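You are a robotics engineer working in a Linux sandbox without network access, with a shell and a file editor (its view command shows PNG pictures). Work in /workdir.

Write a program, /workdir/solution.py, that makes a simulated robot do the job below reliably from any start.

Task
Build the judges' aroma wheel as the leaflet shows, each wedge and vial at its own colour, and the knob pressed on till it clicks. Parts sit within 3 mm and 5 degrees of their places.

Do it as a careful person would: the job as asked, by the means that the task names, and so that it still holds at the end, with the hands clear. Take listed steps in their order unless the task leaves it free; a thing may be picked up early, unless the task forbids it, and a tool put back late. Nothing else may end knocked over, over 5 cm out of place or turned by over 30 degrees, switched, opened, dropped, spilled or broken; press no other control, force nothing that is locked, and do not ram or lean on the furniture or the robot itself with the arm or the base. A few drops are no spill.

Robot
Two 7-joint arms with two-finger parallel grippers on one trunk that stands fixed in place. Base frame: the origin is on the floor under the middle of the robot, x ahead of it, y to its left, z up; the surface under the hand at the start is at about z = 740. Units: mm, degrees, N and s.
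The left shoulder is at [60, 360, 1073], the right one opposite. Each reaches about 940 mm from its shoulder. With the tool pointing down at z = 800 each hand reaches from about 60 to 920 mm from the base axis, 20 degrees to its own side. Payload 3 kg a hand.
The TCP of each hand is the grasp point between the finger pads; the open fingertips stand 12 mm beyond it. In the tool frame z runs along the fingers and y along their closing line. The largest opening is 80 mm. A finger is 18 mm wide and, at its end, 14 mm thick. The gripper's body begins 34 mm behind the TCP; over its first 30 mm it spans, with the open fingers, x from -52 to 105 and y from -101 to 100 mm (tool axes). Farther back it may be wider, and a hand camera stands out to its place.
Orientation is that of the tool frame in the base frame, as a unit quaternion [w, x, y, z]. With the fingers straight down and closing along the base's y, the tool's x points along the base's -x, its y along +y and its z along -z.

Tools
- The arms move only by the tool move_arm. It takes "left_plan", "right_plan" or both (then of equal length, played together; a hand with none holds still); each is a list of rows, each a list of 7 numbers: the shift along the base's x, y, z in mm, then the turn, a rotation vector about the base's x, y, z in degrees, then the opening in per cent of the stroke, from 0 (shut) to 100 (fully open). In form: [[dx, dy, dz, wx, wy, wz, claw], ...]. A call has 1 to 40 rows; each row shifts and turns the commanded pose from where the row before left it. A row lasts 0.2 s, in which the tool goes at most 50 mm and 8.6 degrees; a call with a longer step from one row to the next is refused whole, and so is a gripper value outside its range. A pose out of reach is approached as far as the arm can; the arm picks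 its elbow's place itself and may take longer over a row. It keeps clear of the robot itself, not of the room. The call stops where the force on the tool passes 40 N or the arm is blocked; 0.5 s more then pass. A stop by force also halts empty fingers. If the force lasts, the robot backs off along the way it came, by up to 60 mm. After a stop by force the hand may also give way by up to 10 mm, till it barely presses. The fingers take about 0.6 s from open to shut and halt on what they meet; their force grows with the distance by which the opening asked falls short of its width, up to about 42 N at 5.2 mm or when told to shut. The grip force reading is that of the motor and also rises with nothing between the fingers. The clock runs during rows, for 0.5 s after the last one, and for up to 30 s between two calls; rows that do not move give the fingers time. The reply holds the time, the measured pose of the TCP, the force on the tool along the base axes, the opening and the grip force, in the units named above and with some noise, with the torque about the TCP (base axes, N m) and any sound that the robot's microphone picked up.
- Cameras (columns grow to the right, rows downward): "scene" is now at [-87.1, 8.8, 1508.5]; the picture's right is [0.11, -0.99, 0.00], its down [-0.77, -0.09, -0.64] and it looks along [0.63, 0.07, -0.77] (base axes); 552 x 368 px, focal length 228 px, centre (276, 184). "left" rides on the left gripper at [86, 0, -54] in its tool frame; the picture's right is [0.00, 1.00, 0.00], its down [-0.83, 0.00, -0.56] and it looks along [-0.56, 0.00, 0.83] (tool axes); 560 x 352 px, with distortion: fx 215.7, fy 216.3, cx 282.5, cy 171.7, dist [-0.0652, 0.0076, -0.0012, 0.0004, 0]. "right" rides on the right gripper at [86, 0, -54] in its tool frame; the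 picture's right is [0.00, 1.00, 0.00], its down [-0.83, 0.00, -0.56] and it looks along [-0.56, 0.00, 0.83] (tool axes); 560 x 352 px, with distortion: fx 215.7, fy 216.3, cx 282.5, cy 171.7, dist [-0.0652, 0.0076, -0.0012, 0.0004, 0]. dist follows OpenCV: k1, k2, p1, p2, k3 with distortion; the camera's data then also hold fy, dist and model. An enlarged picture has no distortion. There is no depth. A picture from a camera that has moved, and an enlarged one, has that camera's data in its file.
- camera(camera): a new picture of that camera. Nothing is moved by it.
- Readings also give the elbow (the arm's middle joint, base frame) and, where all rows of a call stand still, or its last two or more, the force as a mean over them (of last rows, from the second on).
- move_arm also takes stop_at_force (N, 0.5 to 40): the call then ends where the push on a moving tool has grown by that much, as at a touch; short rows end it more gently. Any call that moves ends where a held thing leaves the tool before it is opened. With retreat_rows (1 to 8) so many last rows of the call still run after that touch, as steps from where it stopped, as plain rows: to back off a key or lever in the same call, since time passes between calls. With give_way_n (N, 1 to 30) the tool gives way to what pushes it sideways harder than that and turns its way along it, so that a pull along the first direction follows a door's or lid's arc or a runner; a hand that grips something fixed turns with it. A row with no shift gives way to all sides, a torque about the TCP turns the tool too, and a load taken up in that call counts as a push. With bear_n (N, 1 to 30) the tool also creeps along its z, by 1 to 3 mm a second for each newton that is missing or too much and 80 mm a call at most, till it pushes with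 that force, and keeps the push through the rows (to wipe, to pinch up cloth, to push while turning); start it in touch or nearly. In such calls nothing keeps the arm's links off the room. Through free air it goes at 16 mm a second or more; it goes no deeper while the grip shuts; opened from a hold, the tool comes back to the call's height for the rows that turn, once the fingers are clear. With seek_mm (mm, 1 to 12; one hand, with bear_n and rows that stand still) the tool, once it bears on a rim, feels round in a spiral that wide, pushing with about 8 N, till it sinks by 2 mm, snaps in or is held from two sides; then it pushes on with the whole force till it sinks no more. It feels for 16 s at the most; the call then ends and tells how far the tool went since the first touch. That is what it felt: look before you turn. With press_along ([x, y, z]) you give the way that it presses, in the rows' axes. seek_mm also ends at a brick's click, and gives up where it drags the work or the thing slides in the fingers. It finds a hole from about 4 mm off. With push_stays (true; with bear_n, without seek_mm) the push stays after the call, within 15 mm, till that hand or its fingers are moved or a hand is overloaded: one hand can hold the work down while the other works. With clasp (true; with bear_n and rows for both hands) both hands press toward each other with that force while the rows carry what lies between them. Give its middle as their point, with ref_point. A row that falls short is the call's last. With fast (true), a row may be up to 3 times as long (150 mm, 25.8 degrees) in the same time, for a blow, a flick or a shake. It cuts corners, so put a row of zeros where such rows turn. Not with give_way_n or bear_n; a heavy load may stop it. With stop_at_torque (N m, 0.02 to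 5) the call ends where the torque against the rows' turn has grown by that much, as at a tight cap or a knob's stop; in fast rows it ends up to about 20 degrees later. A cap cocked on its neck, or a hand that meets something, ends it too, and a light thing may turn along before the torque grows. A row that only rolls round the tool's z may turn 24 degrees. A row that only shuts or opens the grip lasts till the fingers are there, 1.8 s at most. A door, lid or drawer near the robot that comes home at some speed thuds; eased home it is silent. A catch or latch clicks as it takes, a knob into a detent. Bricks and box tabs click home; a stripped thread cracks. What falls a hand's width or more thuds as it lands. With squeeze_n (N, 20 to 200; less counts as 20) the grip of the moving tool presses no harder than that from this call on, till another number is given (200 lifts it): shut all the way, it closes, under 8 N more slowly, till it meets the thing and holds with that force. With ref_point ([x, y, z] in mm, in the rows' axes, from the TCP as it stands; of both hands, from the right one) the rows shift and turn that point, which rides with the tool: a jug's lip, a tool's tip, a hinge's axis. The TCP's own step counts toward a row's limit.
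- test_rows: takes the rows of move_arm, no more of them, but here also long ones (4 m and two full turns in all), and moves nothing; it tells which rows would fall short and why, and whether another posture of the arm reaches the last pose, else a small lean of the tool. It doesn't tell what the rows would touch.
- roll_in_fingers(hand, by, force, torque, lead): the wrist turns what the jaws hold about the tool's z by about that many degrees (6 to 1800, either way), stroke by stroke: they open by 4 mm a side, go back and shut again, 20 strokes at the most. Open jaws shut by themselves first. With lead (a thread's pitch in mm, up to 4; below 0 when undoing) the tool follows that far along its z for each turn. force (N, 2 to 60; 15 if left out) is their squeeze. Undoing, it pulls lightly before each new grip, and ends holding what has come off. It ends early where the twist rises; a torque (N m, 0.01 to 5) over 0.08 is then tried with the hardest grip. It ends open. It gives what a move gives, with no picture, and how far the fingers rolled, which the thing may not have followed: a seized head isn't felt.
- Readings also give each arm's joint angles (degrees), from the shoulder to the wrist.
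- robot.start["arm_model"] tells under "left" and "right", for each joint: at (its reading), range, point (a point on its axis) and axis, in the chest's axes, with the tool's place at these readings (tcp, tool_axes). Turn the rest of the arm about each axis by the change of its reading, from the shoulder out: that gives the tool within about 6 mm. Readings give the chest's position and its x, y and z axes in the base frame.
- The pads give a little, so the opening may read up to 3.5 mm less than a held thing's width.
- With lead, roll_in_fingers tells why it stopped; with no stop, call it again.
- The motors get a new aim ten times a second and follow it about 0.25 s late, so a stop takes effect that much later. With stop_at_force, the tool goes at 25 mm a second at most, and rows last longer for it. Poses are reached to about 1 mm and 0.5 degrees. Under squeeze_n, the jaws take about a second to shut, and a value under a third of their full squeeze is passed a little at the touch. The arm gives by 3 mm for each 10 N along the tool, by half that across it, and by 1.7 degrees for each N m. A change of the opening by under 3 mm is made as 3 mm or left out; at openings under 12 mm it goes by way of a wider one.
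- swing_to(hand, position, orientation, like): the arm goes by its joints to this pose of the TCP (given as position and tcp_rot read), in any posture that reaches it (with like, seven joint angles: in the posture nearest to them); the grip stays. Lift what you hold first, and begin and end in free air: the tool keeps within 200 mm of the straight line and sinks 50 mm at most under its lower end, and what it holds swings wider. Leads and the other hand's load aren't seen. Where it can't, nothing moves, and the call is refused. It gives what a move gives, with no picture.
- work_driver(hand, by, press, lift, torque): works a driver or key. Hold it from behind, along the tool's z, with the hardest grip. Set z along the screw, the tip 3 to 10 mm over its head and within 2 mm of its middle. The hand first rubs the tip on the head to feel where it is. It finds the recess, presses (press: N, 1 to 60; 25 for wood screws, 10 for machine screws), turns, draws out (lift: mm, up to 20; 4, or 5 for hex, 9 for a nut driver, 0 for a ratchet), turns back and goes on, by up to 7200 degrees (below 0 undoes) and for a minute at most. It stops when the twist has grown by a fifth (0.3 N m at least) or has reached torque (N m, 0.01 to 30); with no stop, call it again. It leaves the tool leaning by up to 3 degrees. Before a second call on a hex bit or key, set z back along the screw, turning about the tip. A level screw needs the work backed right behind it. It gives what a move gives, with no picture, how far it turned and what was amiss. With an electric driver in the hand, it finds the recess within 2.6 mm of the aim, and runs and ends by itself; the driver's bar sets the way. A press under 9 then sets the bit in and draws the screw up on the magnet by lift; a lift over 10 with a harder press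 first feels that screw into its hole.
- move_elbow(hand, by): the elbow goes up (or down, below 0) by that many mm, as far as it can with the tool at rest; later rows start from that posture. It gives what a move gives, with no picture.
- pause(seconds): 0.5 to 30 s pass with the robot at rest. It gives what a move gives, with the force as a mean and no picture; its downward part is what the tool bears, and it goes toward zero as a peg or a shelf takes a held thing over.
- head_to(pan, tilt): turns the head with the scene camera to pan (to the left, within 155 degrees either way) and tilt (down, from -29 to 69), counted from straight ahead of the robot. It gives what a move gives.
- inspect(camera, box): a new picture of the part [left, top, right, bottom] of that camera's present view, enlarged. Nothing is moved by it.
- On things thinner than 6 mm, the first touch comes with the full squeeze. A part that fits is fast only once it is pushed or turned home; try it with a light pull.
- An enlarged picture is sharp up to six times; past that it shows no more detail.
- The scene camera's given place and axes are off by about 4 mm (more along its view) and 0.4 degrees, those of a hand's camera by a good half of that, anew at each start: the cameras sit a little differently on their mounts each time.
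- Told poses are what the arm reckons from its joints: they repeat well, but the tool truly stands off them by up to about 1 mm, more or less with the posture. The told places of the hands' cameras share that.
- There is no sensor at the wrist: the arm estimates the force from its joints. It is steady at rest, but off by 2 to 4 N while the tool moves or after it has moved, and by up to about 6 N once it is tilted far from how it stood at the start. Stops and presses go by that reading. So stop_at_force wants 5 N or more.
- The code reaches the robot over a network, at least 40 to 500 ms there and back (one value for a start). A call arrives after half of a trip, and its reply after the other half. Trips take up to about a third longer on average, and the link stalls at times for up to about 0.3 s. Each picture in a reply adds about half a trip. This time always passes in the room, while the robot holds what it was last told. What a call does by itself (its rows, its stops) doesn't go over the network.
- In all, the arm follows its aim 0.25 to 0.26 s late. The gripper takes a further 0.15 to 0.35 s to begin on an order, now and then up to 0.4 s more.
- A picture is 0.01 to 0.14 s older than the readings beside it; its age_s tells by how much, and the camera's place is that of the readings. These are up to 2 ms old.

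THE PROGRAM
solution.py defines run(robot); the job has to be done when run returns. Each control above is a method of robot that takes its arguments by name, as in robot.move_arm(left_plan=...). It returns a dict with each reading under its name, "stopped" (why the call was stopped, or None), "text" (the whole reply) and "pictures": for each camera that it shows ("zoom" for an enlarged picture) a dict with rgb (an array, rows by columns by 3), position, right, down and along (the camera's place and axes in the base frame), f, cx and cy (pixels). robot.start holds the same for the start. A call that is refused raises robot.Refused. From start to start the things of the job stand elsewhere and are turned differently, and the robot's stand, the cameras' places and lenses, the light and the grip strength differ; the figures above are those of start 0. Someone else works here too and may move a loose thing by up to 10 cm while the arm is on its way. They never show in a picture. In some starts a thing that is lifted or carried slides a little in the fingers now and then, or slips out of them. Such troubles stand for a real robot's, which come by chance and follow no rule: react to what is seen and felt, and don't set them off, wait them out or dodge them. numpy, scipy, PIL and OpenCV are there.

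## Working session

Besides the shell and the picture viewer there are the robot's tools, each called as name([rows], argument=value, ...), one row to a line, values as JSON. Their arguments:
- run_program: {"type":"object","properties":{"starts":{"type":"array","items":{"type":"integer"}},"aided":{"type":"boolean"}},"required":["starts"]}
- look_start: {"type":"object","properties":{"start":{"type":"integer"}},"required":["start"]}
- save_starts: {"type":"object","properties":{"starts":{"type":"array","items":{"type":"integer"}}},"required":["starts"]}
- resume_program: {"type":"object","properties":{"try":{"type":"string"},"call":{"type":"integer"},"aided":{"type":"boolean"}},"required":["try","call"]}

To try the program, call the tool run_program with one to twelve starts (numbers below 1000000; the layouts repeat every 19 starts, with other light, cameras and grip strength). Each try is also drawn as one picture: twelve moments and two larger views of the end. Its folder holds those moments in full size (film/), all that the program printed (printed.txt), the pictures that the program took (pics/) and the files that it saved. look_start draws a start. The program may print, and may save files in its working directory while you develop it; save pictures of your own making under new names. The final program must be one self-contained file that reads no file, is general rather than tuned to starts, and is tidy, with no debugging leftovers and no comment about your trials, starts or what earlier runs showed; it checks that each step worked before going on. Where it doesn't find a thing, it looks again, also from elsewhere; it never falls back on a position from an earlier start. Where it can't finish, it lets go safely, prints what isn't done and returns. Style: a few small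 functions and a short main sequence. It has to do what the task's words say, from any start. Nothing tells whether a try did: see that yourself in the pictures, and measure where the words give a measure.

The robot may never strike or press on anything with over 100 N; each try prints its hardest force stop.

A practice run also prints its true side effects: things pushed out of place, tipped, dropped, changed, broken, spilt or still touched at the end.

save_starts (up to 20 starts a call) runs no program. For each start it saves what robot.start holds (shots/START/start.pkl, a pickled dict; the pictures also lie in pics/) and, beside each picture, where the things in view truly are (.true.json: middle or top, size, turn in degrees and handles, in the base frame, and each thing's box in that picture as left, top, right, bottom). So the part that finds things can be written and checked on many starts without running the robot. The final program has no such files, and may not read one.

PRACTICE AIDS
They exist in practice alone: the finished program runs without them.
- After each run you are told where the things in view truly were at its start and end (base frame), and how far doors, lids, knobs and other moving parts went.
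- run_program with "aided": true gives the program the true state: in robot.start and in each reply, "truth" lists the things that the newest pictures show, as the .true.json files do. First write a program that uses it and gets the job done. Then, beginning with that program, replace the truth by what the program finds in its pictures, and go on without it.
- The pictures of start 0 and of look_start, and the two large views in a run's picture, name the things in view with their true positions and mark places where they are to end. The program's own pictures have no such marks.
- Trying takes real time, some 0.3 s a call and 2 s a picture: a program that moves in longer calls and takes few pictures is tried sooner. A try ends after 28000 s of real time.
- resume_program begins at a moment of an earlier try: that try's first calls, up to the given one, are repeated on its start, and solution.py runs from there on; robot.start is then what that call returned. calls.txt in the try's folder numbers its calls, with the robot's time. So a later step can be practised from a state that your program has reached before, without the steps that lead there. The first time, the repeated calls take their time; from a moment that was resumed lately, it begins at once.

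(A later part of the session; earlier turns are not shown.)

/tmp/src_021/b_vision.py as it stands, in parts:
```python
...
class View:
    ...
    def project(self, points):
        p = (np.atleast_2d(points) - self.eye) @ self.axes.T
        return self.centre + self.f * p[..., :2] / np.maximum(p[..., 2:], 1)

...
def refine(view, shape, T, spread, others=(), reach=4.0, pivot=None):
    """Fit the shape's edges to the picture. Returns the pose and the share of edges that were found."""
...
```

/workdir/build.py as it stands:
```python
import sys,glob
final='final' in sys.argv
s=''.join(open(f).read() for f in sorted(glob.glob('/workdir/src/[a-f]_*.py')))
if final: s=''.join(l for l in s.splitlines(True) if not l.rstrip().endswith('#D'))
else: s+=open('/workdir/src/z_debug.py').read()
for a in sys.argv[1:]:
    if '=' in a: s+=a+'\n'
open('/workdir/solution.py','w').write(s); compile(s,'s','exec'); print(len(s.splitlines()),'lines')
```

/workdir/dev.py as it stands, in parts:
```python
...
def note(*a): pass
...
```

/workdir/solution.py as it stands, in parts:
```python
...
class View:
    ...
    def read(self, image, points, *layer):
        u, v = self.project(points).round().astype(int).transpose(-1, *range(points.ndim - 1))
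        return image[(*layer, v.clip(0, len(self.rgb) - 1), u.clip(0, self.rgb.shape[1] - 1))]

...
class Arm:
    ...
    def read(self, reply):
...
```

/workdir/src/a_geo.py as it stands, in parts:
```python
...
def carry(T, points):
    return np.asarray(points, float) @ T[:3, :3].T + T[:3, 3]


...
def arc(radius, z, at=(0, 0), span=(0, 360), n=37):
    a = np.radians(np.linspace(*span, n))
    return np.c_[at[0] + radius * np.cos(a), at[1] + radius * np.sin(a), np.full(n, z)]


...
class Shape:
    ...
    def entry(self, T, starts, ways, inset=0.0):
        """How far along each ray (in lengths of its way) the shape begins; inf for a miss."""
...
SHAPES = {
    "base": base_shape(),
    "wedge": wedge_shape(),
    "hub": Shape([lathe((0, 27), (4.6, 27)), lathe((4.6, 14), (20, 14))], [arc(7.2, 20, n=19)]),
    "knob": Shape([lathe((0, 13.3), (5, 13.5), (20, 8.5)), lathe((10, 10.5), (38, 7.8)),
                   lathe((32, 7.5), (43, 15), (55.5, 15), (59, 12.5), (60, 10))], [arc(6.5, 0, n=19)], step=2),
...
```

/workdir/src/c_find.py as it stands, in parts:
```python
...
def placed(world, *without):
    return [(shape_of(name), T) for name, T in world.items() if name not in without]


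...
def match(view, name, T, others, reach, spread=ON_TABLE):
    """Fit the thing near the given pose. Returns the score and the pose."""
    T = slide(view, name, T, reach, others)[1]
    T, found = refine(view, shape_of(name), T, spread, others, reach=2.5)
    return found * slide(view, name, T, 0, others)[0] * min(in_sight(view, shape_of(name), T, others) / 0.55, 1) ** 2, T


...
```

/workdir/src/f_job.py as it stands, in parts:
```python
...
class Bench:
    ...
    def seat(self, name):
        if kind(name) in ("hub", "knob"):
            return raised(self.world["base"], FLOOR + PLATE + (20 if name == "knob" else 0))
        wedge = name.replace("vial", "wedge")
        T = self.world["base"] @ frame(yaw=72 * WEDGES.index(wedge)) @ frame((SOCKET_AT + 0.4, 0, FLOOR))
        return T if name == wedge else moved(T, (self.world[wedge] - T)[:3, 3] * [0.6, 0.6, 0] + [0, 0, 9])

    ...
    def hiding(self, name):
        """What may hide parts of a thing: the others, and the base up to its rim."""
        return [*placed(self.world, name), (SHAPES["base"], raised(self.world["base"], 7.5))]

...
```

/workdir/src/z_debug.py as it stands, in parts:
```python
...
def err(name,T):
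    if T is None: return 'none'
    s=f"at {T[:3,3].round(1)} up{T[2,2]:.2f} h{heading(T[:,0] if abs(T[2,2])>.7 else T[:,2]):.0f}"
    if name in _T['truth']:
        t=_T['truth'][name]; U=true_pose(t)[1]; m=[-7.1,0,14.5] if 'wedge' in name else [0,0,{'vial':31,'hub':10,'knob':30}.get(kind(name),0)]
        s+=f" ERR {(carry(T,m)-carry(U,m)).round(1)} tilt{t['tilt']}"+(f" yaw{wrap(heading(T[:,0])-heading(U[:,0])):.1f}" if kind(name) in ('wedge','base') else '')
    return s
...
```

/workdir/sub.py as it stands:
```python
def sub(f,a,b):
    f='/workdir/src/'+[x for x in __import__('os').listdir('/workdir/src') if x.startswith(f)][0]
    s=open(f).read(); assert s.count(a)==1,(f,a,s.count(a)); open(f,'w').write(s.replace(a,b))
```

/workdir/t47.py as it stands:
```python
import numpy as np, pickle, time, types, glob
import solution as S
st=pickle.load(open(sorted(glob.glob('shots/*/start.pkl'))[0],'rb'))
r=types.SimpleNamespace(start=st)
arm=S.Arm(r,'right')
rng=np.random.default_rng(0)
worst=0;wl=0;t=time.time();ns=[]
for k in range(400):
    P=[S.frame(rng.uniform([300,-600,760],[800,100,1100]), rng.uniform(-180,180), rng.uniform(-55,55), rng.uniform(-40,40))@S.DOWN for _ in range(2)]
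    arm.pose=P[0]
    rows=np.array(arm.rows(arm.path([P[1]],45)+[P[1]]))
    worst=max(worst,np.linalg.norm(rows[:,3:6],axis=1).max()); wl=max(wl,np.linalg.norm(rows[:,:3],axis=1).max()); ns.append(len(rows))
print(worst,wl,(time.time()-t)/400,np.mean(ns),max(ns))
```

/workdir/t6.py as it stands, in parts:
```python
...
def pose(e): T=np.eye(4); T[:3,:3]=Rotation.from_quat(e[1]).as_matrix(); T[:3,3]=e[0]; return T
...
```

```bash
cd /workdir && python build.py final && cp solution.py /tmp/final.py && python - <<'E'
import ast,re,collections
s=open('/tmp/final.py').read()
t=ast.parse(s)
defs=[]
for n in ast.walk(t):
    if isinstance(n,(ast.FunctionDef,ast.ClassDef)): defs.append(n.name)
for n in t.body:
    if isinstance(n,ast.Assign):
        for x in ast.walk(n.targets[0]):
            if isinstance(x,ast.Name): defs.append(x.id)
    if isinstance(n,(ast.Import,ast.ImportFrom)):
        defs+= [a.asname or a.name for a in n.names]
for n in ast.walk(t):
    if isinstance(n,ast.Attribute) and isinstance(n.ctx,ast.Store): defs.append(n.attr)
for d in sorted(set(defs)):
    c=len(re.findall(r'\b'+d+r'\b',s))
    if c<2: print('unused',d)
# unused locals
for f in ast.walk(t):
    if isinstance(f,ast.FunctionDef):
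        st={x.id for x in ast.walk(f) if isinstance(x,ast.Name) and isinstance(x.ctx,ast.Store)}|{a.arg for a in f.args.args}
        ld={x.id for x in ast.walk(f) if isinstance(x,ast.Name) and isinstance(x.ctx,ast.Load)}
        u=st-ld-{'_','self'}
        if u: print('local',f.name,u)
        L=f.end_lineno-f.lineno+1
        if L>22: print('long',f.name,L)
for i,l in enumerate(s.splitlines(),1):
    if len(l)>120: print(i,len(l),l.strip()[:80])
E
python build.py LIMIT=150; cat src/z_debug.py; cat ev.sh
```

```text
1038 lines
unused run
long refine 24
long plan 35
local see_held {'score'}
local aim {'found'}
long shift 25
long survey 24
182 124 self.pose[:3, :3] = Rotation.from_matrix(np.c_[picture["right"], picture["down"]
317 137 cv2.fillConvexPoly(weight, hull, 0 if shape is SHAPES["leaflet"] else 1 if piled
361 121 gap = min(shape.entry(where, points, points * 0 - [0, 0, 1], inset=-6).min() for
483 123 bend = 78 + np.degrees(np.arctan2(along, across) - np.arccos(np.clip((47520 + re
801 121 fits = [match(view, name, self.world[name], self.hiding(name), reach) for reach 
1170 lines


import time as _time, pickle as _pickle
np.set_printoptions(precision=1, suppress=True, linewidth=250)
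_T = {"t0": _time.time(), "sim": 0.0, "truth": {}, "n": 0, "pics": 0}
def true_pose(t):
    n=t['name']; c=np.array(t['centre'],float); y=t['yaw']
    if 'wedge' in n: return n, frame(c,y-90)@frame([7.1,0,-14.5])
    if 'rack' in n: return 'rack',frame([c[0],c[1],740],y)
    if 'vial' in n: return n.replace(' aroma',''),frame(c,y,-t['tilt'])@frame([0,0,-31])
    if 'hub' in n: return 'hub',frame(c,y,-t['tilt'])@frame([0,0,-10])
    if 'knob' in n: return 'knob',frame(c,y,-t['tilt'])@frame([0,0,-30])
    if 'base' in n: return 'base',frame([c[0],c[1],740],y-90)
    if 'leaflet' not in n: return n+str(int(c[1])),frame(c)
    return 'leaflet',frame([c[0],c[1],740],y+90)@frame([-96,0,0])
def twist_of(T): return np.r_[T[:3,3],Rotation.from_matrix(T[:3,:3]).as_rotvec(degrees=True)]
def err(name,T):
    if T is None: return 'none'
    s=f"at {T[:3,3].round(1)} up{T[2,2]:.2f} h{heading(T[:,0] if abs(T[2,2])>.7 else T[:,2]):.0f}"
    if name in _T['truth']:
        t=_T['truth'][name]; U=true_pose(t)[1]; m=[-7.1,0,14.5] if 'wedge' in name else [0,0,{'vial':31,'hub':10,'knob':30}.get(kind(name),0)]
        s+=f" ERR {(carry(T,m)-carry(U,m)).round(1)} tilt{t['tilt']}"+(f" yaw{wrap(heading(T[:,0])-heading(U[:,0])):.1f}" if kind(name) in ('wedge','base') else '')
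    return s
def note(*a):
    out=[]
    for x in a:
        if isinstance(x,dict) and 'text' in x:
            s=a[1]; out.append(f"F{x[s+'_force']} o{x[s+'_opening']} J{[round(j) for j in x[s+'_joint angles']]} "+' '.join(l[:400] for l in x['text'].split('\n') if not l.startswith(('left_','right_','left joints','right joints','chest','head','time'))))
        elif isinstance(x,(float,np.floating)): out.append(f"{x:.2f}")
        else: out.append(str(x))
    out=[o.replace('the force on the tool changed by as much as was asked; the commanded pose now lies on the row\'s line, as far along as the','FORCE') for o in out]
    print(f"[{_T['n']} {_T['sim']:.0f}s {_time.time()-_T['t0']:.0f}r]",*out,flush=True,file=_T.get('log'))
class _Proxy:
    def __init__(s,r): s._r=r
    def __getattr__(s,k):
        f=getattr(s._r,k)
        if k in('start','Refused'): return f
        def g(**kw):
            if _T['n']-_T.get('mark',0)>LIMIT: _T['mark']=1e9; raise Stuck('DEV LIMIT')
            _T['n']+=1; r=f(**kw); _T['sim']=r.get('time_s',_T['sim'])
            if r.get('pictures'):
                _T['pics']+=1
                for t in r.get('truth') or []:
                    n=true_pose(t)[0]; o=_T['truth'].get(n)
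                    if o and n!=_T.get('held') and (np.linalg.norm(np.subtract(o['centre'],t['centre']))>4 or abs(o['tilt']-t['tilt'])>8): note('MOVED',n,o['centre'],o['tilt'],'->',t['centre'],t['tilt'])
                    _T['truth'][n]=t
            return r
        return g
_run=run
def run(robot):
    _T['log']=open('log.txt','w'); _T['t0']=_time.time(); _run(_Proxy(robot)); note('end')
def snap(tag,bench,view,*args):
    d=dict(tag=tag,n=_T['n'],world=dict(bench.world),seated=list(bench.seated),astray=set(bench.astray),falls=dict(bench.falls),png=cv2.imencode('.png',view.rgb.astype(np.uint8))[1],f=view.f,c=view.centre,pose=view.pose,args=args,truth=dict(_T['truth']),
           hand=[(round(a.opening),a.pose) for a in bench.arms if view.blind and a.pose is view.blind[0][1]])
    with open('snaps.pkl','ab') as f: _pickle.dump(d,f)
PRESEAT=0
def preseat(bench):
    for name in STEPS[:PRESEAT]:
        bench.world[name]=bench.seat(name); bench.seated.append(name)
LIMIT=90
def progress(name): _T['mark']=_T['n']; note('DONE',name)
def holding(name): _T['held']=name

SAB=0; SABLOW=.15; SABHIGH=1; SABK=('wedge','hub','knob','vial')
_travel=Bench.travel
def _sabotage(s,arm,goal,load=None):
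    if 'rng' not in _T: _T['rng']=np.random.default_rng(int(abs(sum(s.robot.start['left_position'])*10+sum(s.robot.start['right_position'])*7))); _T['sab']=set()
    if load is not None and _T.get('held') not in _T['sab'] and _T['rng'].random()<(SAB if kind(_T['held']) in SABK else 0):
        _T['sab'].add(_T['held']); s.park(*(o for o in s.arms if o is not arm))
        P=arm.path([*route(arm,s.world,arm.pose,goal,load),goal],10); k=int(len(P)*_T['rng'].uniform(SABLOW,SABHIGH))
        rows=arm.rows(P[:k+1][::-4][::-1]); rows=arm.rows(arm.path([*[T for T in route(arm,s.world,arm.pose,goal,load)[:1] if P[k][2,3]>=T[2,3]-1],P[k]],45))
        arm.read(s.robot.move_arm(**{arm.side+'_plan':rows})); note('SABOTAGE',_T['held'],arm.pose[:3,3],(arm.pose-s.world['base'])[:3,3])
        arm.grip(arm.opening+8); arm.grip(0); _T['mark']=_T['n']; return False
    return _travel(s,arm,goal,load)
Bench.travel=_sabotage

FLIP=0; _F=frame((0,0,62),pitch=180); _update=Bench.update
def _flipupdate(s,arm,wanted):
    if kind(wanted)=='vial' and 'rng' in _T and wanted not in _T.setdefault('asked',set()) and wanted in s.world:
        _T['asked'].add(wanted)
        if 'flip' not in _T and s.world[wanted][2,3]<742 and wanted==[n for n in STEPS if n not in s.seated][0] and _T['rng'].random()<FLIP: _T['flip']=wanted; _T['sab'].add(wanted); note('SABOTAGE FLIP',wanted)
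    if _T.get('flip')==wanted and _T.get('flipped') and wanted in s.world: s.world[wanted]=s.world[wanted]@_F
    _update(s,arm,wanted)
    if _T.get('flip')==wanted and wanted in s.world:
        if _T['truth'][wanted]['tilt']>170: _T['flip']=None; _T['mark']=_T['n']; note('SABOTAGE FLIPPED',wanted)
        else: s.world[wanted]=s.world[wanted]@_F; _T['flipped']=True
Bench.update=_flipupdate

LOWSAB=0; _lower=lower
def lower(arm,name,goal,into_seat):
    if into_seat and name not in _T['sab'] and _T['rng'].random()<(LOWSAB if kind(name) in SABK else 0):
        _T['sab'].add(name); h=_T['rng'].uniform(3,45); arm.move(moved(goal,[*_T['rng'].normal(0,1,2),DEPTHS[kind(name)]+h]),step=15)
        note('SABOTAGE low',name,h); arm.grip(arm.opening+8); arm.grip(0); _T['mark']=_T['n']; return False
    return _lower(arm,name,goal,into_seat)
#!/bin/bash
for d in runs/$1_start${2:-*}; do echo "== $d $(tail -1 $d/log.txt | cut -c1-20) $(head -c 150 $d/printed.txt)"; grep -av "MOVED leaflet" $d/log.txt | grep -a "MOVED\|SLID\|LOST\|SEEK\|MISSED\|HUNT\|REACH\|ROOM\|heard: [^s]\|short\|left the\|blocked\|RETRY\|SABOT\|PUSH" | cut -c1-${W:-210} | head -${N:-14}; done
```

```bash
cd /workdir && python - <<'E'
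from sub import sub
sub('a','import collections\n','''"""Build the aroma wheel: five wedges, the hub, the knob and five vials, in the leaflet's order.

The things are found by fitting models of their edges and colours, first to the head camera's pictures and then to
those of a hand's camera. Each part is taken, measured again in the fingers, lowered by touch and checked in its
seat. Poses are 4 x 4 matrices in the base frame, in mm and degrees.
"""
import collections
''')
sub('a','''def arc(radius, z, at=(0, 0), span=(0, 360), n=37):
    a = np.radians(np.linspace(*span, n))''','''def arc(radius, z, at=(0, 0), ends=(0, 360), n=37):
    a = np.radians(np.linspace(*ends, n))''')
sub('a','arc(64, 0, span=(a, a), n=1)','arc(64, 0, ends=(a, a), n=1)')
sub('a','span=(a - 30, a + 30)','ends=(a - 30, a + 30)')
sub('b','''            self.pose[:3, :3] = Rotation.from_matrix(np.c_[picture["right"], picture["down"], picture["along"]]).as_matrix()
''','''            axes = np.c_[picture["right"], picture["down"], picture["along"]]
            self.pose[:3, :3] = Rotation.from_matrix(axes).as_matrix()
''')
sub('b','''    for shape, T in others:
        for solid in shape.solids:
            hull = cv2.convexHull(view.project(carry(T, solid)).clip(-4000, 4000).astype(np.int32))
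            cv2.fillConvexPoly(weight, hull, 0 if shape is SHAPES["leaflet"] else 1 if piled else 0 if shape is SHAPES["base"] else 0.45)
''','''    for shape, T in others:
        share = 0 if shape is SHAPES["leaflet"] else 1 if piled else 0 if shape is SHAPES["base"] else 0.45
        for solid in shape.solids:
            hull = cv2.convexHull(view.project(carry(T, solid)).clip(-4000, 4000).astype(np.int32))
            cv2.fillConvexPoly(weight, hull, share)
''')
sub('c','''    gap = min(shape.entry(where, points, points * 0 - [0, 0, 1], inset=-6).min() for shape, where in placed(world, name))
''','''    gap = min(shape.entry(where, points, points * 0 - [0, 0, 1], inset=-6).min()
              for shape, where in placed(world, name))
''')
sub('d','''        bend = 78 + np.degrees(np.arctan2(along, across) - np.arccos(np.clip((47520 + reach ** 2) / (786 * reach), -1, 1)))
''','''        forearm = np.arccos(np.clip((47520 + reach ** 2) / (786 * reach), -1, 1))    # its angle to the reach
        bend = 78 + np.degrees(np.arctan2(along, across) - forearm)
''')
sub('f','''        fits = [match(view, name, self.world[name], self.hiding(name), reach) for reach in (3, 20) if name in self.world]
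''','''        reaches = (3, 20) if name in self.world else ()
        fits = [match(view, name, self.world[name], self.hiding(name), reach) for reach in reaches]
''')
sub('f','''    score, T = max(fits, key=lambda f: f[0])
    note("held" if''','''    T = max(fits, key=lambda f: f[0])[1]
    note("held" if''')
sub('f','''        bench.world[wedge], found = refine(view, SHAPES["wedge"], bench.world[wedge], (1.5, 1.5, 0.3, 0.1, 0.1, 1.5),
                                           bench.hiding(wedge), reach=2)
        note("socket", found, err(wedge, bench.world[wedge]))  #D''','''        bench.world[wedge] = refine(view, SHAPES["wedge"], bench.world[wedge], SEATED, bench.hiding(wedge), reach=2)[0]
        note("socket", err(wedge, bench.world[wedge]))  #D''')
sub('f','''PRESS = {''','''SEATED = (1.5, 1.5, 0.3, 0.1, 0.1, 1.5)                            # how far a wedge may be off in its pocket
PRESS = {''')
sub('f','for attempt in range(9))','for attempt in range(12))')
E
grep -n "span=" src/*.py; python build.py LIMIT=150; python t47.py
```

```text
1181 lines
7.799806016963236 44.9533367266926 0.0037352919578552248 21.0575 48
```

run_program(starts=[105,106,107,108,109,110,111,112,113,114], aided=true)

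```text
start 105: the program ran to its end; ended at 466 s after 229 calls; force stops 0; side effects: none; picture: runs/029_start105/film.png
truly, at the start (base frame, mm): purple wedge middle [768.0, 296.0, 754.0], turned 78.0 degrees; purple aroma vial middle [491.0, -466.0, 771.0], turned 152.0 degrees; red wedge middle [742.0, -327.0, 754.0], turned -126.0 degrees; red aroma vial middle [426.0, -273.0, 771.0], turned -57.0 degrees; yellow wedge middle [581.0, 133.0, 754.0], turned -134.0 degrees; yellow aroma vial middle [463.0, -545.0, 771.0], turned 148.0 degrees; green wedge middle [619.0, 353.0, 754.0], turned 162.0 degrees; green aroma vial middle [400.0, -350.0, 771.0], turned 138.0 degrees; brown wedge middle [780.0, 100.0, 754.0], turned 178.0 degrees; brown aroma vial middle [641.0, -322.0, 771.0], turned 53.0 degrees; brass hub middle [723.0, -474.0, 750.0], turned -56.0 degrees; centre knob middle [735.0, -568.0, 754.0], turned -167.0 degrees; vial rack middle [595.0, -390.0, 751.0], turned -90.0 degrees; aroma wheel base middle [660.0, -100.0, 769.0], turned -90.0 degrees
truly, at the end (base frame, mm): purple wedge middle [604.0, -100.0, 768.0], turned -90.0 degrees; purple aroma vial middle [596.0, -101.0, 794.0], turned -77.0 degrees; red wedge middle [643.0, -154.0, 768.0], turned -17.0 degrees; red aroma vial middle [641.0, -160.0, 794.0], turned -34.0 degrees; yellow wedge middle [706.0, -133.0, 768.0], turned 54.0 degrees; yellow aroma vial middle [711.0, -137.0, 794.0], turned 64.0 degrees; green wedge middle [706.0, -67.0, 768.0], turned 126.0 degrees; green aroma vial middle [712.0, -63.0, 794.0], turned 162.0 degrees; brown wedge middle [642.0, -47.0, 768.0], turned -162.0 degrees; brown aroma vial middle [640.0, -40.0, 794.0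], turned 80.0 degrees; brass hub middle [660.0, -101.0, 773.0], turned -16.0 degrees; centre knob middle [660.0, -100.0, 813.0], turned -131.0 degrees; vial rack middle [595.0, -390.0, 751.0], turned -90.0 degrees
The aroma wheel is built.

start 106: the program ran to its end; ended at 509 s after 245 calls; force stops 0; side effects: none; picture: runs/029_start106/film.png
truly, at the start (base frame, mm): purple wedge middle [818.0, 388.0, 754.0], turned -10.0 degrees; purple aroma vial middle [774.0, -349.0, 771.0], turned 36.0 degrees; red wedge middle [776.0, -249.0, 754.0], turned -92.0 degrees; red aroma vial middle [479.0, -215.0, 771.0], turned -116.0 degrees; yellow wedge middle [582.0, 193.0, 754.0], turned 1.0 degrees; yellow aroma vial middle [675.0, -543.0, 771.0], turned -44.0 degrees; green wedge middle [545.0, 350.0, 754.0], turned 32.0 degrees; green aroma vial middle [426.0, -241.0, 771.0], turned 135.0 degrees; brown wedge middle [727.0, 251.0, 754.0], turned -86.0 degrees; brown aroma vial middle [527.0, -218.0, 771.0], turned 41.0 degrees; brass hub middle [806.0, -518.0, 750.0], turned 70.0 degrees; centre knob middle [800.0, -438.0, 754.0], turned -161.0 degrees; vial rack middle [595.0, -340.0, 751.0], turned -90.0 degrees; aroma wheel base middle [660.0, -50.0, 769.0], turned -90.0 degrees; leaflet middle [979.0, -97.0, 873.0], turned -91.0 degrees
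truly, at the end (base frame, mm): purple wedge middle [604.0, -50.0, 768.0], turned -90.0 degrees; purple aroma vial middle [597.0, -50.0, 794.0], turned -179.0 degrees; red wedge middle [642.0, -104.0, 768.0], turned -18.0 degrees; red aroma vial middle [640.0, -111.0, 794.0], turned -158.0 degrees; yellow wedge middle [706.0, -83.0, 768.0], turned 54.0 degrees; yellow aroma vial middle [712.0, -87.0, 794.0], turned -113.0 degrees; green wedge middle [707.0, -17.0, 768.0], turned 126.0 degrees; green aroma vial middle [712.0, -13.0, 794.0], turned 116.0 degrees; brown wedge middle [643.0, 3.0, 768.0], turned -162.0 degrees; brown aroma vial middle [641.0, 11.0, 794.0], turned 131.0 degrees; brass hub middle [660.0, -50.0, 773.0], turned -153.0 degrees; centre knob middle [660.0, -50.0, 813.0], turned 113.0 degrees
The aroma wheel is built.

start 107: the program ran to its end; ended at 510 s after 249 calls; force stops 0; side effects: none; picture: runs/029_start107/film.png
truly, at the start (base frame, mm): purple wedge middle [725.0, 311.0, 754.0], turned 85.0 degrees; purple aroma vial middle [595.0, -392.0, 776.0], turned -90.0 degrees; red wedge middle [727.0, -264.0, 754.0], turned 39.0 degrees; red aroma vial middle [454.0, -145.0, 771.0], turned -84.0 degrees; yellow wedge middle [596.0, 194.0, 754.0], turned -116.0 degrees; yellow aroma vial middle [663.0, -560.0, 771.0], turned 64.0 degrees; green wedge middle [579.0, 387.0, 754.0], turned -6.0 degrees; green aroma vial middle [595.0, -340.0, 776.0], turned -90.0 degrees; brown wedge middle [766.0, 160.0, 754.0], turned -65.0 degrees; brown aroma vial middle [517.0, -298.0, 771.0], turned 88.0 degrees; brass hub middle [406.0, -339.0, 750.0], turned 112.0 degrees; centre knob middle [687.0, -418.0,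 754.0], turned -13.0 degrees; vial rack middle [595.0, -340.0, 751.0], turned -90.0 degrees; aroma wheel base middle [660.0, -50.0, 769.0], turned -90.0 degrees; leaflet middle [962.0, -43.0, 873.0], turned -88.0 degrees
truly, at the end (base frame, mm): purple wedge middle [604.0, -50.0, 768.0], turned -90.0 degrees; purple aroma vial middle [597.0, -50.0, 794.0], turned 80.0 degrees; red wedge middle [642.0, -104.0, 768.0], turned -18.0 degrees; red aroma vial middle [640.0, -111.0, 794.0], turned -129.0 degrees; yellow wedge middle [706.0, -83.0, 768.0], turned 54.0 degrees; yellow aroma vial middle [711.0, -88.0, 794.0], turned -16.0 degrees; green wedge middle [706.0, -17.0, 768.0], turned 126.0 degrees; green aroma vial middle [712.0, -13.0, 794.0], turned -122.0 degrees; brown wedge middle [643.0, 3.0, 768.0], turned -162.0 degrees; brown aroma vial middle [640.0, 10.0, 794.0], turned 165.0 degrees; brass hub middle [661.0, -50.0, 773.0], turned -167.0 degrees; centre knob middle [660.0, -50.0, 813.0], turned 115.0 degrees
The aroma wheel is built.

start 108: the program ran to its end; ended at 415 s after 205 calls; force stops 0; side effects: none; picture: runs/029_start108/film.png
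truly, at the start (base frame, mm): purple wedge middle [788.0, 430.0, 754.0], turned -51.0 degrees; purple aroma vial middle [467.0, -298.0, 771.0], turned -96.0 degrees; red wedge middle [808.0, -178.0, 754.0], turned 178.0 degrees; red aroma vial middle [656.0, -110.0, 771.0], turned -82.0 degrees; yellow wedge middle [605.0, 285.0, 754.0], turned -115.0 degrees; yellow aroma vial middle [736.0, -281.0, 771.0], turned 17.0 degrees; green wedge middle [507.0, 495.0, 754.0], turned 56.0 degrees; green aroma vial middle [661.0, -247.0, 771.0], turned -135.0 degrees; brown wedge middle [790.0, 283.0, 754.0], turned 172.0 degrees; brown aroma vial middle [656.0, -189.0, 771.0], turned 33.0 degrees; brass hub middle [789.0, -400.0, 750.0], turned 147.0 degrees; centre knob middle [617.0, -430.0, 754.0], turned 84.0 degrees; vial rack middle [595.0, -240.0, 751.0], turned -90.0 degrees; aroma wheel base middle [660.0, 50.0, 769.0], turned -90.0 degrees
truly, at the end (base frame, mm): purple wedge middle [604.0, 50.0, 768.0], turned -90.0 degrees; purple aroma vial middle [597.0, 50.0, 794.0], turned 4.0 degrees; red wedge middle [643.0, -3.0, 768.0], turned -18.0 degrees; red aroma vial middle [640.0, -11.0, 794.0], turned -18.0 degrees; yellow wedge middle [705.0, 16.0, 768.0], turned 54.0 degrees; yellow aroma vial middle [711.0, 11.0, 794.0], turned -41.0 degrees; green wedge middle [706.0, 83.0, 768.0], turned 126.0 degrees; green aroma vial middle [712.0, 87.0, 794.0], turned -131.0 degrees; brown wedge middle [643.0, 103.0, 768.0], turned -162.0 degrees; brown aroma vial middle [641.0, 109.0, 794.0], turned 22.0 degrees; brass hub middle [660.0, 49.0, 773.0], turned -113.0 degrees; centre knob middle [660.0, 50.0, 813.0], turned -95.0 degrees
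The aroma wheel is built.

start 109: the program ran to its end; ended at 446 s after 231 calls; force stops 0; side effects: none; picture: runs/029_start109/film.png
truly, at the start (base frame, mm): purple wedge middle [651.0, 344.0, 754.0], turned 120.0 degrees; purple aroma vial middle [396.0, -377.0, 771.0], turned 30.0 degrees; red wedge middle [726.0, -368.0, 754.0], turned -7.0 degrees; red aroma vial middle [503.0, -314.0, 771.0], turned -150.0 degrees; yellow wedge middle [506.0, 126.0, 754.0], turned 79.0 degrees; yellow aroma vial middle [679.0, -482.0, 771.0], turned -130.0 degrees; green wedge middle [494.0, 346.0, 754.0], turned 56.0 degrees; green aroma vial middle [635.0, -451.0, 771.0], turned 91.0 degrees; brown wedge middle [666.0, 126.0, 754.0], turned -171.0 degrees; brown aroma vial middle [618.0, -355.0, 771.0], turned -134.0 degrees; brass hub middle [396.0, -289.0, 750.0], turned -10.0 degrees; centre knob middle [674.0, -561.0, 754.0], turned 141.0 degrees; aroma wheel base middle [610.0, -100.0, 769.0], turned -90.0 degrees; vial rack middle [545.0, -390.0, 751.0], turned -90.0 degrees; leaflet middle [926.0, -222.0, 873.0], turned -85.0 degrees
truly, at the end (base frame, mm): purple wedge middle [554.0, -100.0, 768.0], turned -90.0 degrees; purple aroma vial middle [548.0, -100.0, 794.0], turned 51.0 degrees; red wedge middle [593.0, -153.0, 768.0], turned -18.0 degrees; red aroma vial middle [591.0, -160.0, 794.0], turned -88.0 degrees; yellow wedge middle [655.0, -133.0, 768.0], turned 54.0 degrees; yellow aroma vial middle [661.0, -136.0, 794.0], turned 158.0 degrees; green wedge middle [656.0, -67.0, 768.0], turned 126.0 degrees; green aroma vial middle [662.0, -62.0, 794.0], turned 28.0 degrees; brown wedge middle [592.0, -47.0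, 768.0], turned -162.0 degrees; brown aroma vial middle [590.0, -40.0, 794.0], turned -97.0 degrees; brass hub middle [610.0, -100.0, 773.0], turned -65.0 degrees; centre knob middle [610.0, -100.0, 813.0], turned -122.0 degrees; vial rack middle [545.0, -390.0, 751.0], turned -90.0 degrees
The aroma wheel is built.

start 110: the program ran to its end; ended at 441 s after 211 calls; force stops 0; side effects: none; picture: runs/029_start110/film.png
truly, at the start (base frame, mm): purple wedge middle [806.0, 363.0, 754.0], turned -103.0 degrees; purple aroma vial middle [345.0, -317.0, 771.0], turned 127.0 degrees; red wedge middle [702.0, -277.0, 754.0], turned 142.0 degrees; red aroma vial middle [461.0, -126.0, 771.0], turned -2.0 degrees; yellow wedge middle [549.0, 163.0, 754.0], turned -86.0 degrees; yellow aroma vial middle [458.0, -462.0, 771.0], turned -156.0 degrees; green wedge middle [586.0, 365.0, 754.0], turned 21.0 degrees; green aroma vial middle [467.0, -205.0, 771.0], turned -172.0 degrees; brown wedge middle [682.0, 148.0, 754.0], turned 111.0 degrees; brown aroma vial middle [569.0, -282.0, 776.0], turned -91.0 degrees; brass hub middle [792.0, -403.0, 750.0], turned -164.0 degrees; centre knob middle [595.0, -552.0, 754.0], turned 74.0 degrees; aroma wheel base middle [610.0, -50.0, 769.0], turned -90.0 degrees; vial rack middle [568.0, -334.0, 751.0], turned -91.0 degrees; leaflet middle [921.0, -28.0, 873.0], turned -92.0 degrees
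truly, at the end (base frame, mm): purple wedge middle [555.0, -50.0, 768.0], turned -90.0 degrees; purple aroma vial middle [547.0, -50.0, 794.0], turned 67.0 degrees; red wedge middle [593.0, -103.0, 768.0], turned -18.0 degrees; red aroma vial middle [590.0, -111.0, 794.0], turned -51.0 degrees; yellow wedge middle [656.0, -83.0, 768.0], turned 54.0 degrees; yellow aroma vial middle [661.0, -87.0, 794.0], turned 139.0 degrees; green wedge middle [655.0, -17.0, 768.0], turned 126.0 degrees; green aroma vial middle [662.0, -13.0, 794.0], turned 153.0 degrees; brown wedge middle [593.0, 3.0, 768.0], turned -162.0 degrees; brown aroma vial middle [591.0, 10.0, 794.0], turned -63.0 degrees; brass hub middle [610.0, -50.0, 773.0], turned -125.0 degrees; centre knob middle [610.0, -50.0, 813.0], turned -133.0 degrees
The aroma wheel is built.

start 111: the program ran to its end; ended at 421 s after 220 calls; force stops 0; side effects: none; picture: runs/029_start111/film.png
truly, at the start (base frame, mm): purple wedge middle [667.0, 343.0, 754.0], turned -84.0 degrees; purple aroma vial middle [639.0, -339.0, 771.0], turned -4.0 degrees; red wedge middle [752.0, -367.0, 754.0], turned -31.0 degrees; red aroma vial middle [453.0, -216.0, 771.0], turned 57.0 degrees; yellow wedge middle [573.0, 80.0, 754.0], turned -4.0 degrees; yellow aroma vial middle [666.0, -507.0, 771.0], turned 86.0 degrees; green wedge middle [456.0, 223.0, 754.0], turned -171.0 degrees; green aroma vial middle [608.0, -429.0, 771.0], turned -105.0 degrees; brown wedge middle [744.0, 126.0, 754.0], turned -114.0 degrees; brown aroma vial middle [541.0, -337.0, 771.0], turned 47.0 degrees; brass hub middle [522.0, -608.0, 750.0], turned 53.0 degrees; centre knob middle [820.0, -519.0, 754.0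], turned -175.0 degrees; vial rack middle [459.0, -364.0, 751.0], turned -90.0 degrees; aroma wheel base middle [660.0, -100.0, 769.0], turned -90.0 degrees
truly, at the end (base frame, mm): purple wedge middle [604.0, -100.0, 768.0], turned -90.0 degrees; purple aroma vial middle [596.0, -100.0, 794.0], turned 94.0 degrees; red wedge middle [642.0, -153.0, 768.0], turned -18.0 degrees; red aroma vial middle [640.0, -160.0, 794.0], turned 118.0 degrees; yellow wedge middle [706.0, -133.0, 768.0], turned 54.0 degrees; yellow aroma vial middle [712.0, -137.0, 794.0], turned 7.0 degrees; green wedge middle [706.0, -66.0, 768.0], turned 126.0 degrees; green aroma vial middle [711.0, -62.0, 794.0], turned -130.0 degrees; brown wedge middle [643.0, -46.0, 768.0], turned -162.0 degrees; brown aroma vial middle [641.0, -39.0, 794.0], turned 75.0 degrees; brass hub middle [660.0, -101.0, 773.0], turned 142.0 degrees; centre knob middle [660.0, -100.0, 813.0], turned -111.0 degrees; vial rack middle [459.0, -364.0, 751.0], turned -90.0 degrees
The aroma wheel is built.

start 112: the program ran to its end; ended at 462 s after 221 calls; force stops 0; side effects: none; picture: runs/029_start112/film.png
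truly, at the start (base frame, mm): purple wedge middle [799.0, 243.0, 754.0], turned 143.0 degrees; purple aroma vial middle [441.0, -488.0, 771.0], turned 158.0 degrees; red wedge middle [743.0, -342.0, 754.0], turned -81.0 degrees; red aroma vial middle [535.0, -365.0, 771.0], turned -89.0 degrees; yellow wedge middle [593.0, 125.0, 754.0], turned -38.0 degrees; yellow aroma vial middle [720.0, -555.0, 771.0], turned 18.0 degrees; green wedge middle [646.0, 316.0, 754.0], turned 73.0 degrees; green aroma vial middle [514.0, -507.0, 771.0], turned -65.0 degrees; brown wedge middle [727.0, 81.0, 754.0], turned 86.0 degrees; brown aroma vial middle [640.0, -355.0, 771.0], turned 76.0 degrees; brass hub middle [725.0, -459.0, 750.0], turned 94.0 degrees; centre knob middle [782.0, -600.0, 754.0], turned 57.0 degrees; vial rack middle [595.0, -440.0, 751.0], turned -90.0 degrees; aroma wheel base middle [660.0, -150.0, 769.0], turned -90.0 degrees; leaflet middle [952.0, -245.0, 873.0], turned -93.0 degrees
truly, at the end (base frame, mm): purple wedge middle [604.0, -150.0, 768.0], turned -90.0 degrees; purple aroma vial middle [597.0, -150.0, 794.0], turned -91.0 degrees; red wedge middle [643.0, -204.0, 768.0], turned -18.0 degrees; red aroma vial middle [640.0, -210.0, 794.0], turned -26.0 degrees; yellow wedge middle [705.0, -183.0, 768.0], turned 54.0 degrees; yellow aroma vial middle [710.0, -187.0, 794.0], turned -56.0 degrees; green wedge middle [705.0, -117.0, 768.0], turned 126.0 degrees; green aroma vial middle [711.0, -112.0, 794.0], turned -80.0 degrees; brown wedge middle [643.0, -97.0, 768.0], turned -162.0 degrees; brown aroma vial middle [640.0, -90.0, 794.0], turned 95.0 degrees; brass hub middle [659.0, -150.0, 773.0], turned 128.0 degrees; centre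 knob middle [660.0, -150.0, 813.0], turned -64.0 degrees; vial rack middle [595.0, -440.0, 751.0], turned -90.0 degrees
The aroma wheel is built.

start 113: the program ran to its end; ended at 460 s after 214 calls; force stops 0; side effects: none; picture: runs/029_start113/film.png
truly, at the start (base frame, mm): purple wedge middle [751.0, 391.0, 754.0], turned -85.0 degrees; purple aroma vial middle [510.0, -334.0, 771.0], turned -42.0 degrees; red wedge middle [763.0, -273.0, 754.0], turned 173.0 degrees; red aroma vial middle [503.0, -77.0, 771.0], turned -165.0 degrees; yellow wedge middle [510.0, 123.0, 754.0], turned 132.0 degrees; yellow aroma vial middle [483.0, -401.0, 771.0], turned 60.0 degrees; green wedge middle [550.0, 300.0, 754.0], turned -85.0 degrees; green aroma vial middle [645.0, -340.0, 776.0], turned -90.0 degrees; brown wedge middle [744.0, 169.0, 754.0], turned -106.0 degrees; brown aroma vial middle [536.0, -168.0, 771.0], turned 76.0 degrees; brass hub middle [829.0, -400.0, 750.0], turned 136.0 degrees; centre knob middle [766.0, -474.0, 770.0], turned -75.0 degrees; aroma wheel base middle [710.0, -50.0, 769.0], turned -90.0 degrees; vial rack middle [645.0, -340.0, 751.0], turned -90.0 degrees
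truly, at the end (base frame, mm): purple wedge middle [654.0, -51.0, 768.0], turned -90.0 degrees; purple aroma vial middle [647.0, -51.0, 794.0], turned 77.0 degrees; red wedge middle [692.0, -104.0, 768.0], turned -18.0 degrees; red aroma vial middle [690.0, -111.0, 794.0], turned -144.0 degrees; yellow wedge middle [755.0, -84.0, 768.0], turned 55.0 degrees; yellow aroma vial middle [761.0, -87.0, 794.0], turned 3.0 degrees; green wedge middle [755.0, -17.0, 768.0], turned 125.0 degrees; green aroma vial middle [761.0, -12.0, 794.0], turned -135.0 degrees; brown wedge middle [692.0, 2.0, 768.0], turned -162.0 degrees; brown aroma vial middle [689.0, 9.0, 794.0], turned 85.0 degrees; brass hub middle [709.0, -50.0, 773.0], turned -164.0 degrees; centre knob middle [709.0, -51.0, 813.0], turned -64.0 degrees
The aroma wheel is built.

start 114: the program ran to its end; ended at 452 s after 213 calls; force stops 0; side effects: none; picture: runs/029_start114/film.png
truly, at the start (base frame, mm): purple wedge middle [698.0, 350.0, 754.0], turned 172.0 degrees; purple aroma vial middle [447.0, -266.0, 771.0], turned 141.0 degrees; red wedge middle [711.0, -215.0, 754.0], turned 169.0 degrees; red aroma vial middle [594.0, -168.0, 771.0], turned -119.0 degrees; yellow wedge middle [487.0, 197.0, 754.0], turned -73.0 degrees; yellow aroma vial middle [369.0, -379.0, 771.0], turned 128.0 degrees; green wedge middle [368.0, 404.0, 754.0], turned 27.0 degrees; green aroma vial middle [613.0, -317.0, 771.0], turned -135.0 degrees; brown wedge middle [647.0, 207.0, 754.0], turned -119.0 degrees; brown aroma vial middle [607.0, -248.0, 771.0], turned -43.0 degrees; brass hub middle [694.0, -340.0, 750.0], turned -102.0 degrees; centre knob middle [716.0, -549.0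, 754.0], turned 95.0 degrees; vial rack middle [545.0, -290.0, 751.0], turned -90.0 degrees; aroma wheel base middle [610.0, 0.0, 769.0], turned -90.0 degrees; leaflet middle [905.0, -75.0, 873.0], turned -94.0 degrees
truly, at the end (base frame, mm): purple wedge middle [554.0, 0.0, 768.0], turned -90.0 degrees; purple aroma vial middle [546.0, 0.0, 794.0], turned 61.0 degrees; red wedge middle [593.0, -53.0, 768.0], turned -18.0 degrees; red aroma vial middle [591.0, -61.0, 794.0], turned -145.0 degrees; yellow wedge middle [657.0, -33.0, 768.0], turned 54.0 degrees; yellow aroma vial middle [663.0, -37.0, 794.0], turned 92.0 degrees; green wedge middle [656.0, 33.0, 768.0], turned 126.0 degrees; green aroma vial middle [663.0, 38.0, 794.0], turned -118.0 degrees; brown wedge middle [593.0, 54.0, 768.0], turned -162.0 degrees; brown aroma vial middle [590.0, 61.0, 794.0], turned -24.0 degrees; brass hub middle [610.0, -1.0, 773.0], turned -32.0 degrees; centre knob middle [610.0, 0.0, 813.0], turned -83.0 degrees
The aroma wheel is built.
```

```bash
cd /workdir; N=10 W=190 ./ev.sh 029; for d in runs/029_*; do echo $d $(grep -a "check .*vial" $d/log.txt | grep -ao "tilt[0-9.]*" | tr '\n' ' ') snaps:$(grep -ac "heard: snap" $d/log.txt); done; ls runs/029_start105; cat runs/029_start105/printed.txt
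```

```text
== runs/029_start105 [229 466s 509r] end The aroma wheel is built.
[40 94s 123r] PUSH gap red wedge [ 0.6 -1.1  0.1]
== runs/029_start106 [245 509s 575r] end The aroma wheel is built.
[52 99s 120r] SLID [33.7 47.6 37.1 32.2 79.8 81.1 80.  42.  41.6 63.3] [ 0.6  0.2  4.4 -1.   0.5 -4.3] at [711.6 -87.4 802.2] up1.00 h-32 ERR [-0.6  0.4 -0.3] tilt1 yaw0.4
[70 142s 159r] PUSH gap green wedge [1.3 1.  0.1]
[99 197s 219r] SLID [77.7 89.1 91.2 88.5 44.8 51.7 45.8 35.2 36.9 31.9] [-1.8 -0.3  0.8  0.3  0.2  0.6] at [659.1 -50.3 844.6] up1.00 h140 ERR [-0.9  0.8 -0.4] tilt0
[107 212s 245r] ROOM knob
[117 233s 265r] SLID [68.8 88.2 65.3 81.2 41.4 42.8 36.  33.2 41.6 25. ] [-2.1 -0.2 -0.1  0.1  1.  -1.4] at [496.1 165.  815.7] up0.02 h61 ERR [0.6 0.2 0.2] tilt89
[151 306s 341r] PUSH gap knob [ 0.  -0.9 -1. ]
[230 464s 509r] SLID [45.4 47.9 51.2 51.8 41.6 46.  45.8 43.3 46.9 51.4] [ 3.3 -0.1 -0.4  0.2  9.5 -1.3] at [607.7 -53.4 830. ] up0.99 h152 ERR [-8.3  2.3  9.6] tilt36
[231 468s 513r] RETRY purple vial
[234 470s 518r] SLID [52.8 53.6 42.8 53.8 59.4 53.9 60.  56.3 53.8 54.7] [3.3 0.1 4.2 0.3 5.4 0.1] at [603.8 -50.8 824.3] up1.00 h150 ERR [-2.1  1.7  6.1] tilt28
[237 492s 558r] SEEK gap purple vial [ 3.6  0.8 23.5]
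== runs/029_start107 [249 510s 550r] end The aroma wheel is built.
[66 143s 148r] MISSED green wedge
[71 149s 154r] MOVED green wedge [579.0, 387.0, 754.0] 0 -> [521.0, 339.0, 754.0] 0
[115 237s 243r] PUSH gap hub [ 0.8  0.1 -2. ]
[165 336s 348r] PUSH gap knob [ 0.4 -0.8 -0.8]
== runs/029_start108 [205 415s 471r] end The aroma wheel is built.
[52 113s 127r] SLID [78.6 77.9 77.1 79.1 54.4 45.2 65.  39.6 37.5 46.6] [ 0.8  0.2 -0.9  0.7  0.4  0.2] at [712.9  11.3 809.1] up1.00 h-36 ERR [1.2 0.2 1.6] tilt0 yaw-0.2
[97 197s 210r] SLID [79.3 81.9 83.3 79.2 51.8 50.1 41.1 33.4 29.9 38.6] [ 0.2 -0.4 -0.5  0.3 -0.5 -0.1] at [662.2  49.2 846.2] up1.00 h100 ERR [0.2 1.1 1.2] tilt0
[130 271s 296r] PUSH gap knob [ 0.9  0.7 -0.7]
== runs/029_start109 [231 446s 501r] end The aroma wheel is built.
[18 37s 55r] MISSED purple wedge
[23 42s 61r] MOVED purple wedge [651.0, 344.0, 754.0] 0 -> [681.0, 393.0, 754.0] 0
[108 206s 227r] SLID [83.  79.8 83.3 72.5 37.  54.  35.6 26.6 28.2 24.4] [-1.6 -0.4  0.8  0.3 -1.3  2.5] at [ 609.6 -102.4  843.8] up1.00 h-62 ERR [-0.3 -2.2 -1.2] tilt0
== runs/029_start110 [211 440s 465r] end The aroma wheel is built.
[131 281s 296r] PUSH gap knob [ 1.1  0.7 -0.2]
[205 424s 446r] SLID [80.9 81.5 80.1 79.8 69.6 70.4 59.9 67.7 70.9 65.1] [-1.2 -0.2  0.4  0.2  1.8  0. ] at [547.  -49.9 827.4] up1.00 h-60 ERR [-0.  -0.3 -0.6] tilt0
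== runs/029_start111 [220 420s 464r] end The aroma wheel is built.
[139 265s 285r] SLID [94.3 94.  94.8 95.  91.  94.  35.  50.  46.9 36.4] [-0.9 -0.4  0.3 -0.4  1.4  0.4] at [660.8 -99.9 845. ] up1.00 h-20 ERR [-0.1  1.6 -0. ] tilt0
== runs/029_start112 [221 462s 503r] end The aroma wheel is built.
[81 176s 195r] SLID [81.1 81.  64.5 82.5 45.7 42.2 68.  46.  43.5 32.1] [-1.4 -0.6  0.3  0.3  0.5 -0.3] at [641.4 -90.2 805. ] up1.00 h108 ERR [-0.3 -0.1 -0.5] tilt0 yaw-0.3
[95 208s 224r] MISSED hub
[100 214s 229r] MOVED hub [725.0, -459.0, 750.0] 0 -> [796.0, -492.0, 750.0] 0
== runs/029_start113 [214 460s 485r] end The aroma wheel is built.
[20 45s 69r] SLID [58.  83.5 84.4 83.5 80.6 78.9 83.2 50.5 51.  33.5] [ 0.3  0.6  0.3 -0.8 -0.  -5.5] at [639.7 -41.6 805.4] up1.00 h-174 ERR [-0.3 -0.  -0. ] tilt0 yaw0.1
[23 55s 81r] PUSH gap purple wedge [ 0.7  0.1 -1.1]
[68 150s 157r]   move left 26 {} [546.2 293.2 837.6] F[-2.3, -0.4, -0.2] o13.6 J[-22, 18, 28, 139, -41, 28, 104] stopped in row 4 (left hand): the held thing left the tool; the commanded pos
[68 150s 157r] LOST green wedge
[71 154s 159r] HUNT green wedge
[90 198s 212r] SLID [42.2 39.5 67.6 42.7 47.1 60.4 46.2 40.  42.  42. ] [ 1.   0.4  0.7  0.4 -2.9  4.9] at [764.4 -12.4 807.4] up1.00 h31 ERR [1.1 1.7 0. ] tilt3 yaw1.1
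== runs/029_start114 [213 452s 467r] end The aroma wheel is built.
[55 120s 125r] SLID [77.3 81.2 61.2 80.8 42.2 43.2 54.5 39.7 36.9 33.2] [-1.4 -0.2  0.5 -0.4  0.2  0.1] at [659.8 -38.1 805.2] up1.00 h-36 ERR [-0.9 -0.8 -1.3] tilt0 yaw-0.2
[132 283s 286r] SLID [90.8 94.  93.3 94.  94.  93.3 63.4 32.1 38.5 34.6] [-1.9 -0.2  0.6 -0.4  2.   1.4] at [609.8  -0.5 843.4] up1.00 h48 ERR [-0.1  0.6 -0.6] tilt0
runs/029_start105 tilt0 tilt0 tilt0 tilt0 tilt0 snaps:1
runs/029_start106 tilt0 tilt0 tilt0 tilt0 tilt0 snaps:1
runs/029_start107 tilt0 tilt0 tilt0 tilt0 tilt0 snaps:1
runs/029_start108 tilt0 tilt0 tilt0 tilt0 tilt0 snaps:1
runs/029_start109 tilt0 tilt0 tilt0 tilt0 tilt0 snaps:1
runs/029_start110 tilt0 tilt0 tilt0 tilt0 tilt0 snaps:1
runs/029_start111 tilt0 tilt0 tilt0 tilt0 tilt0 snaps:1
runs/029_start112 tilt0 tilt0 tilt0 tilt0 tilt0 snaps:1
runs/029_start113 tilt0 tilt0 tilt0 tilt0 tilt0 snaps:1
runs/029_start114 tilt0 tilt0 tilt0 tilt0 tilt0 snaps:1
calls.txt
film
film.png
log.txt
pics
printed.txt
snaps.pkl
solution.py
The aroma wheel is built.
```

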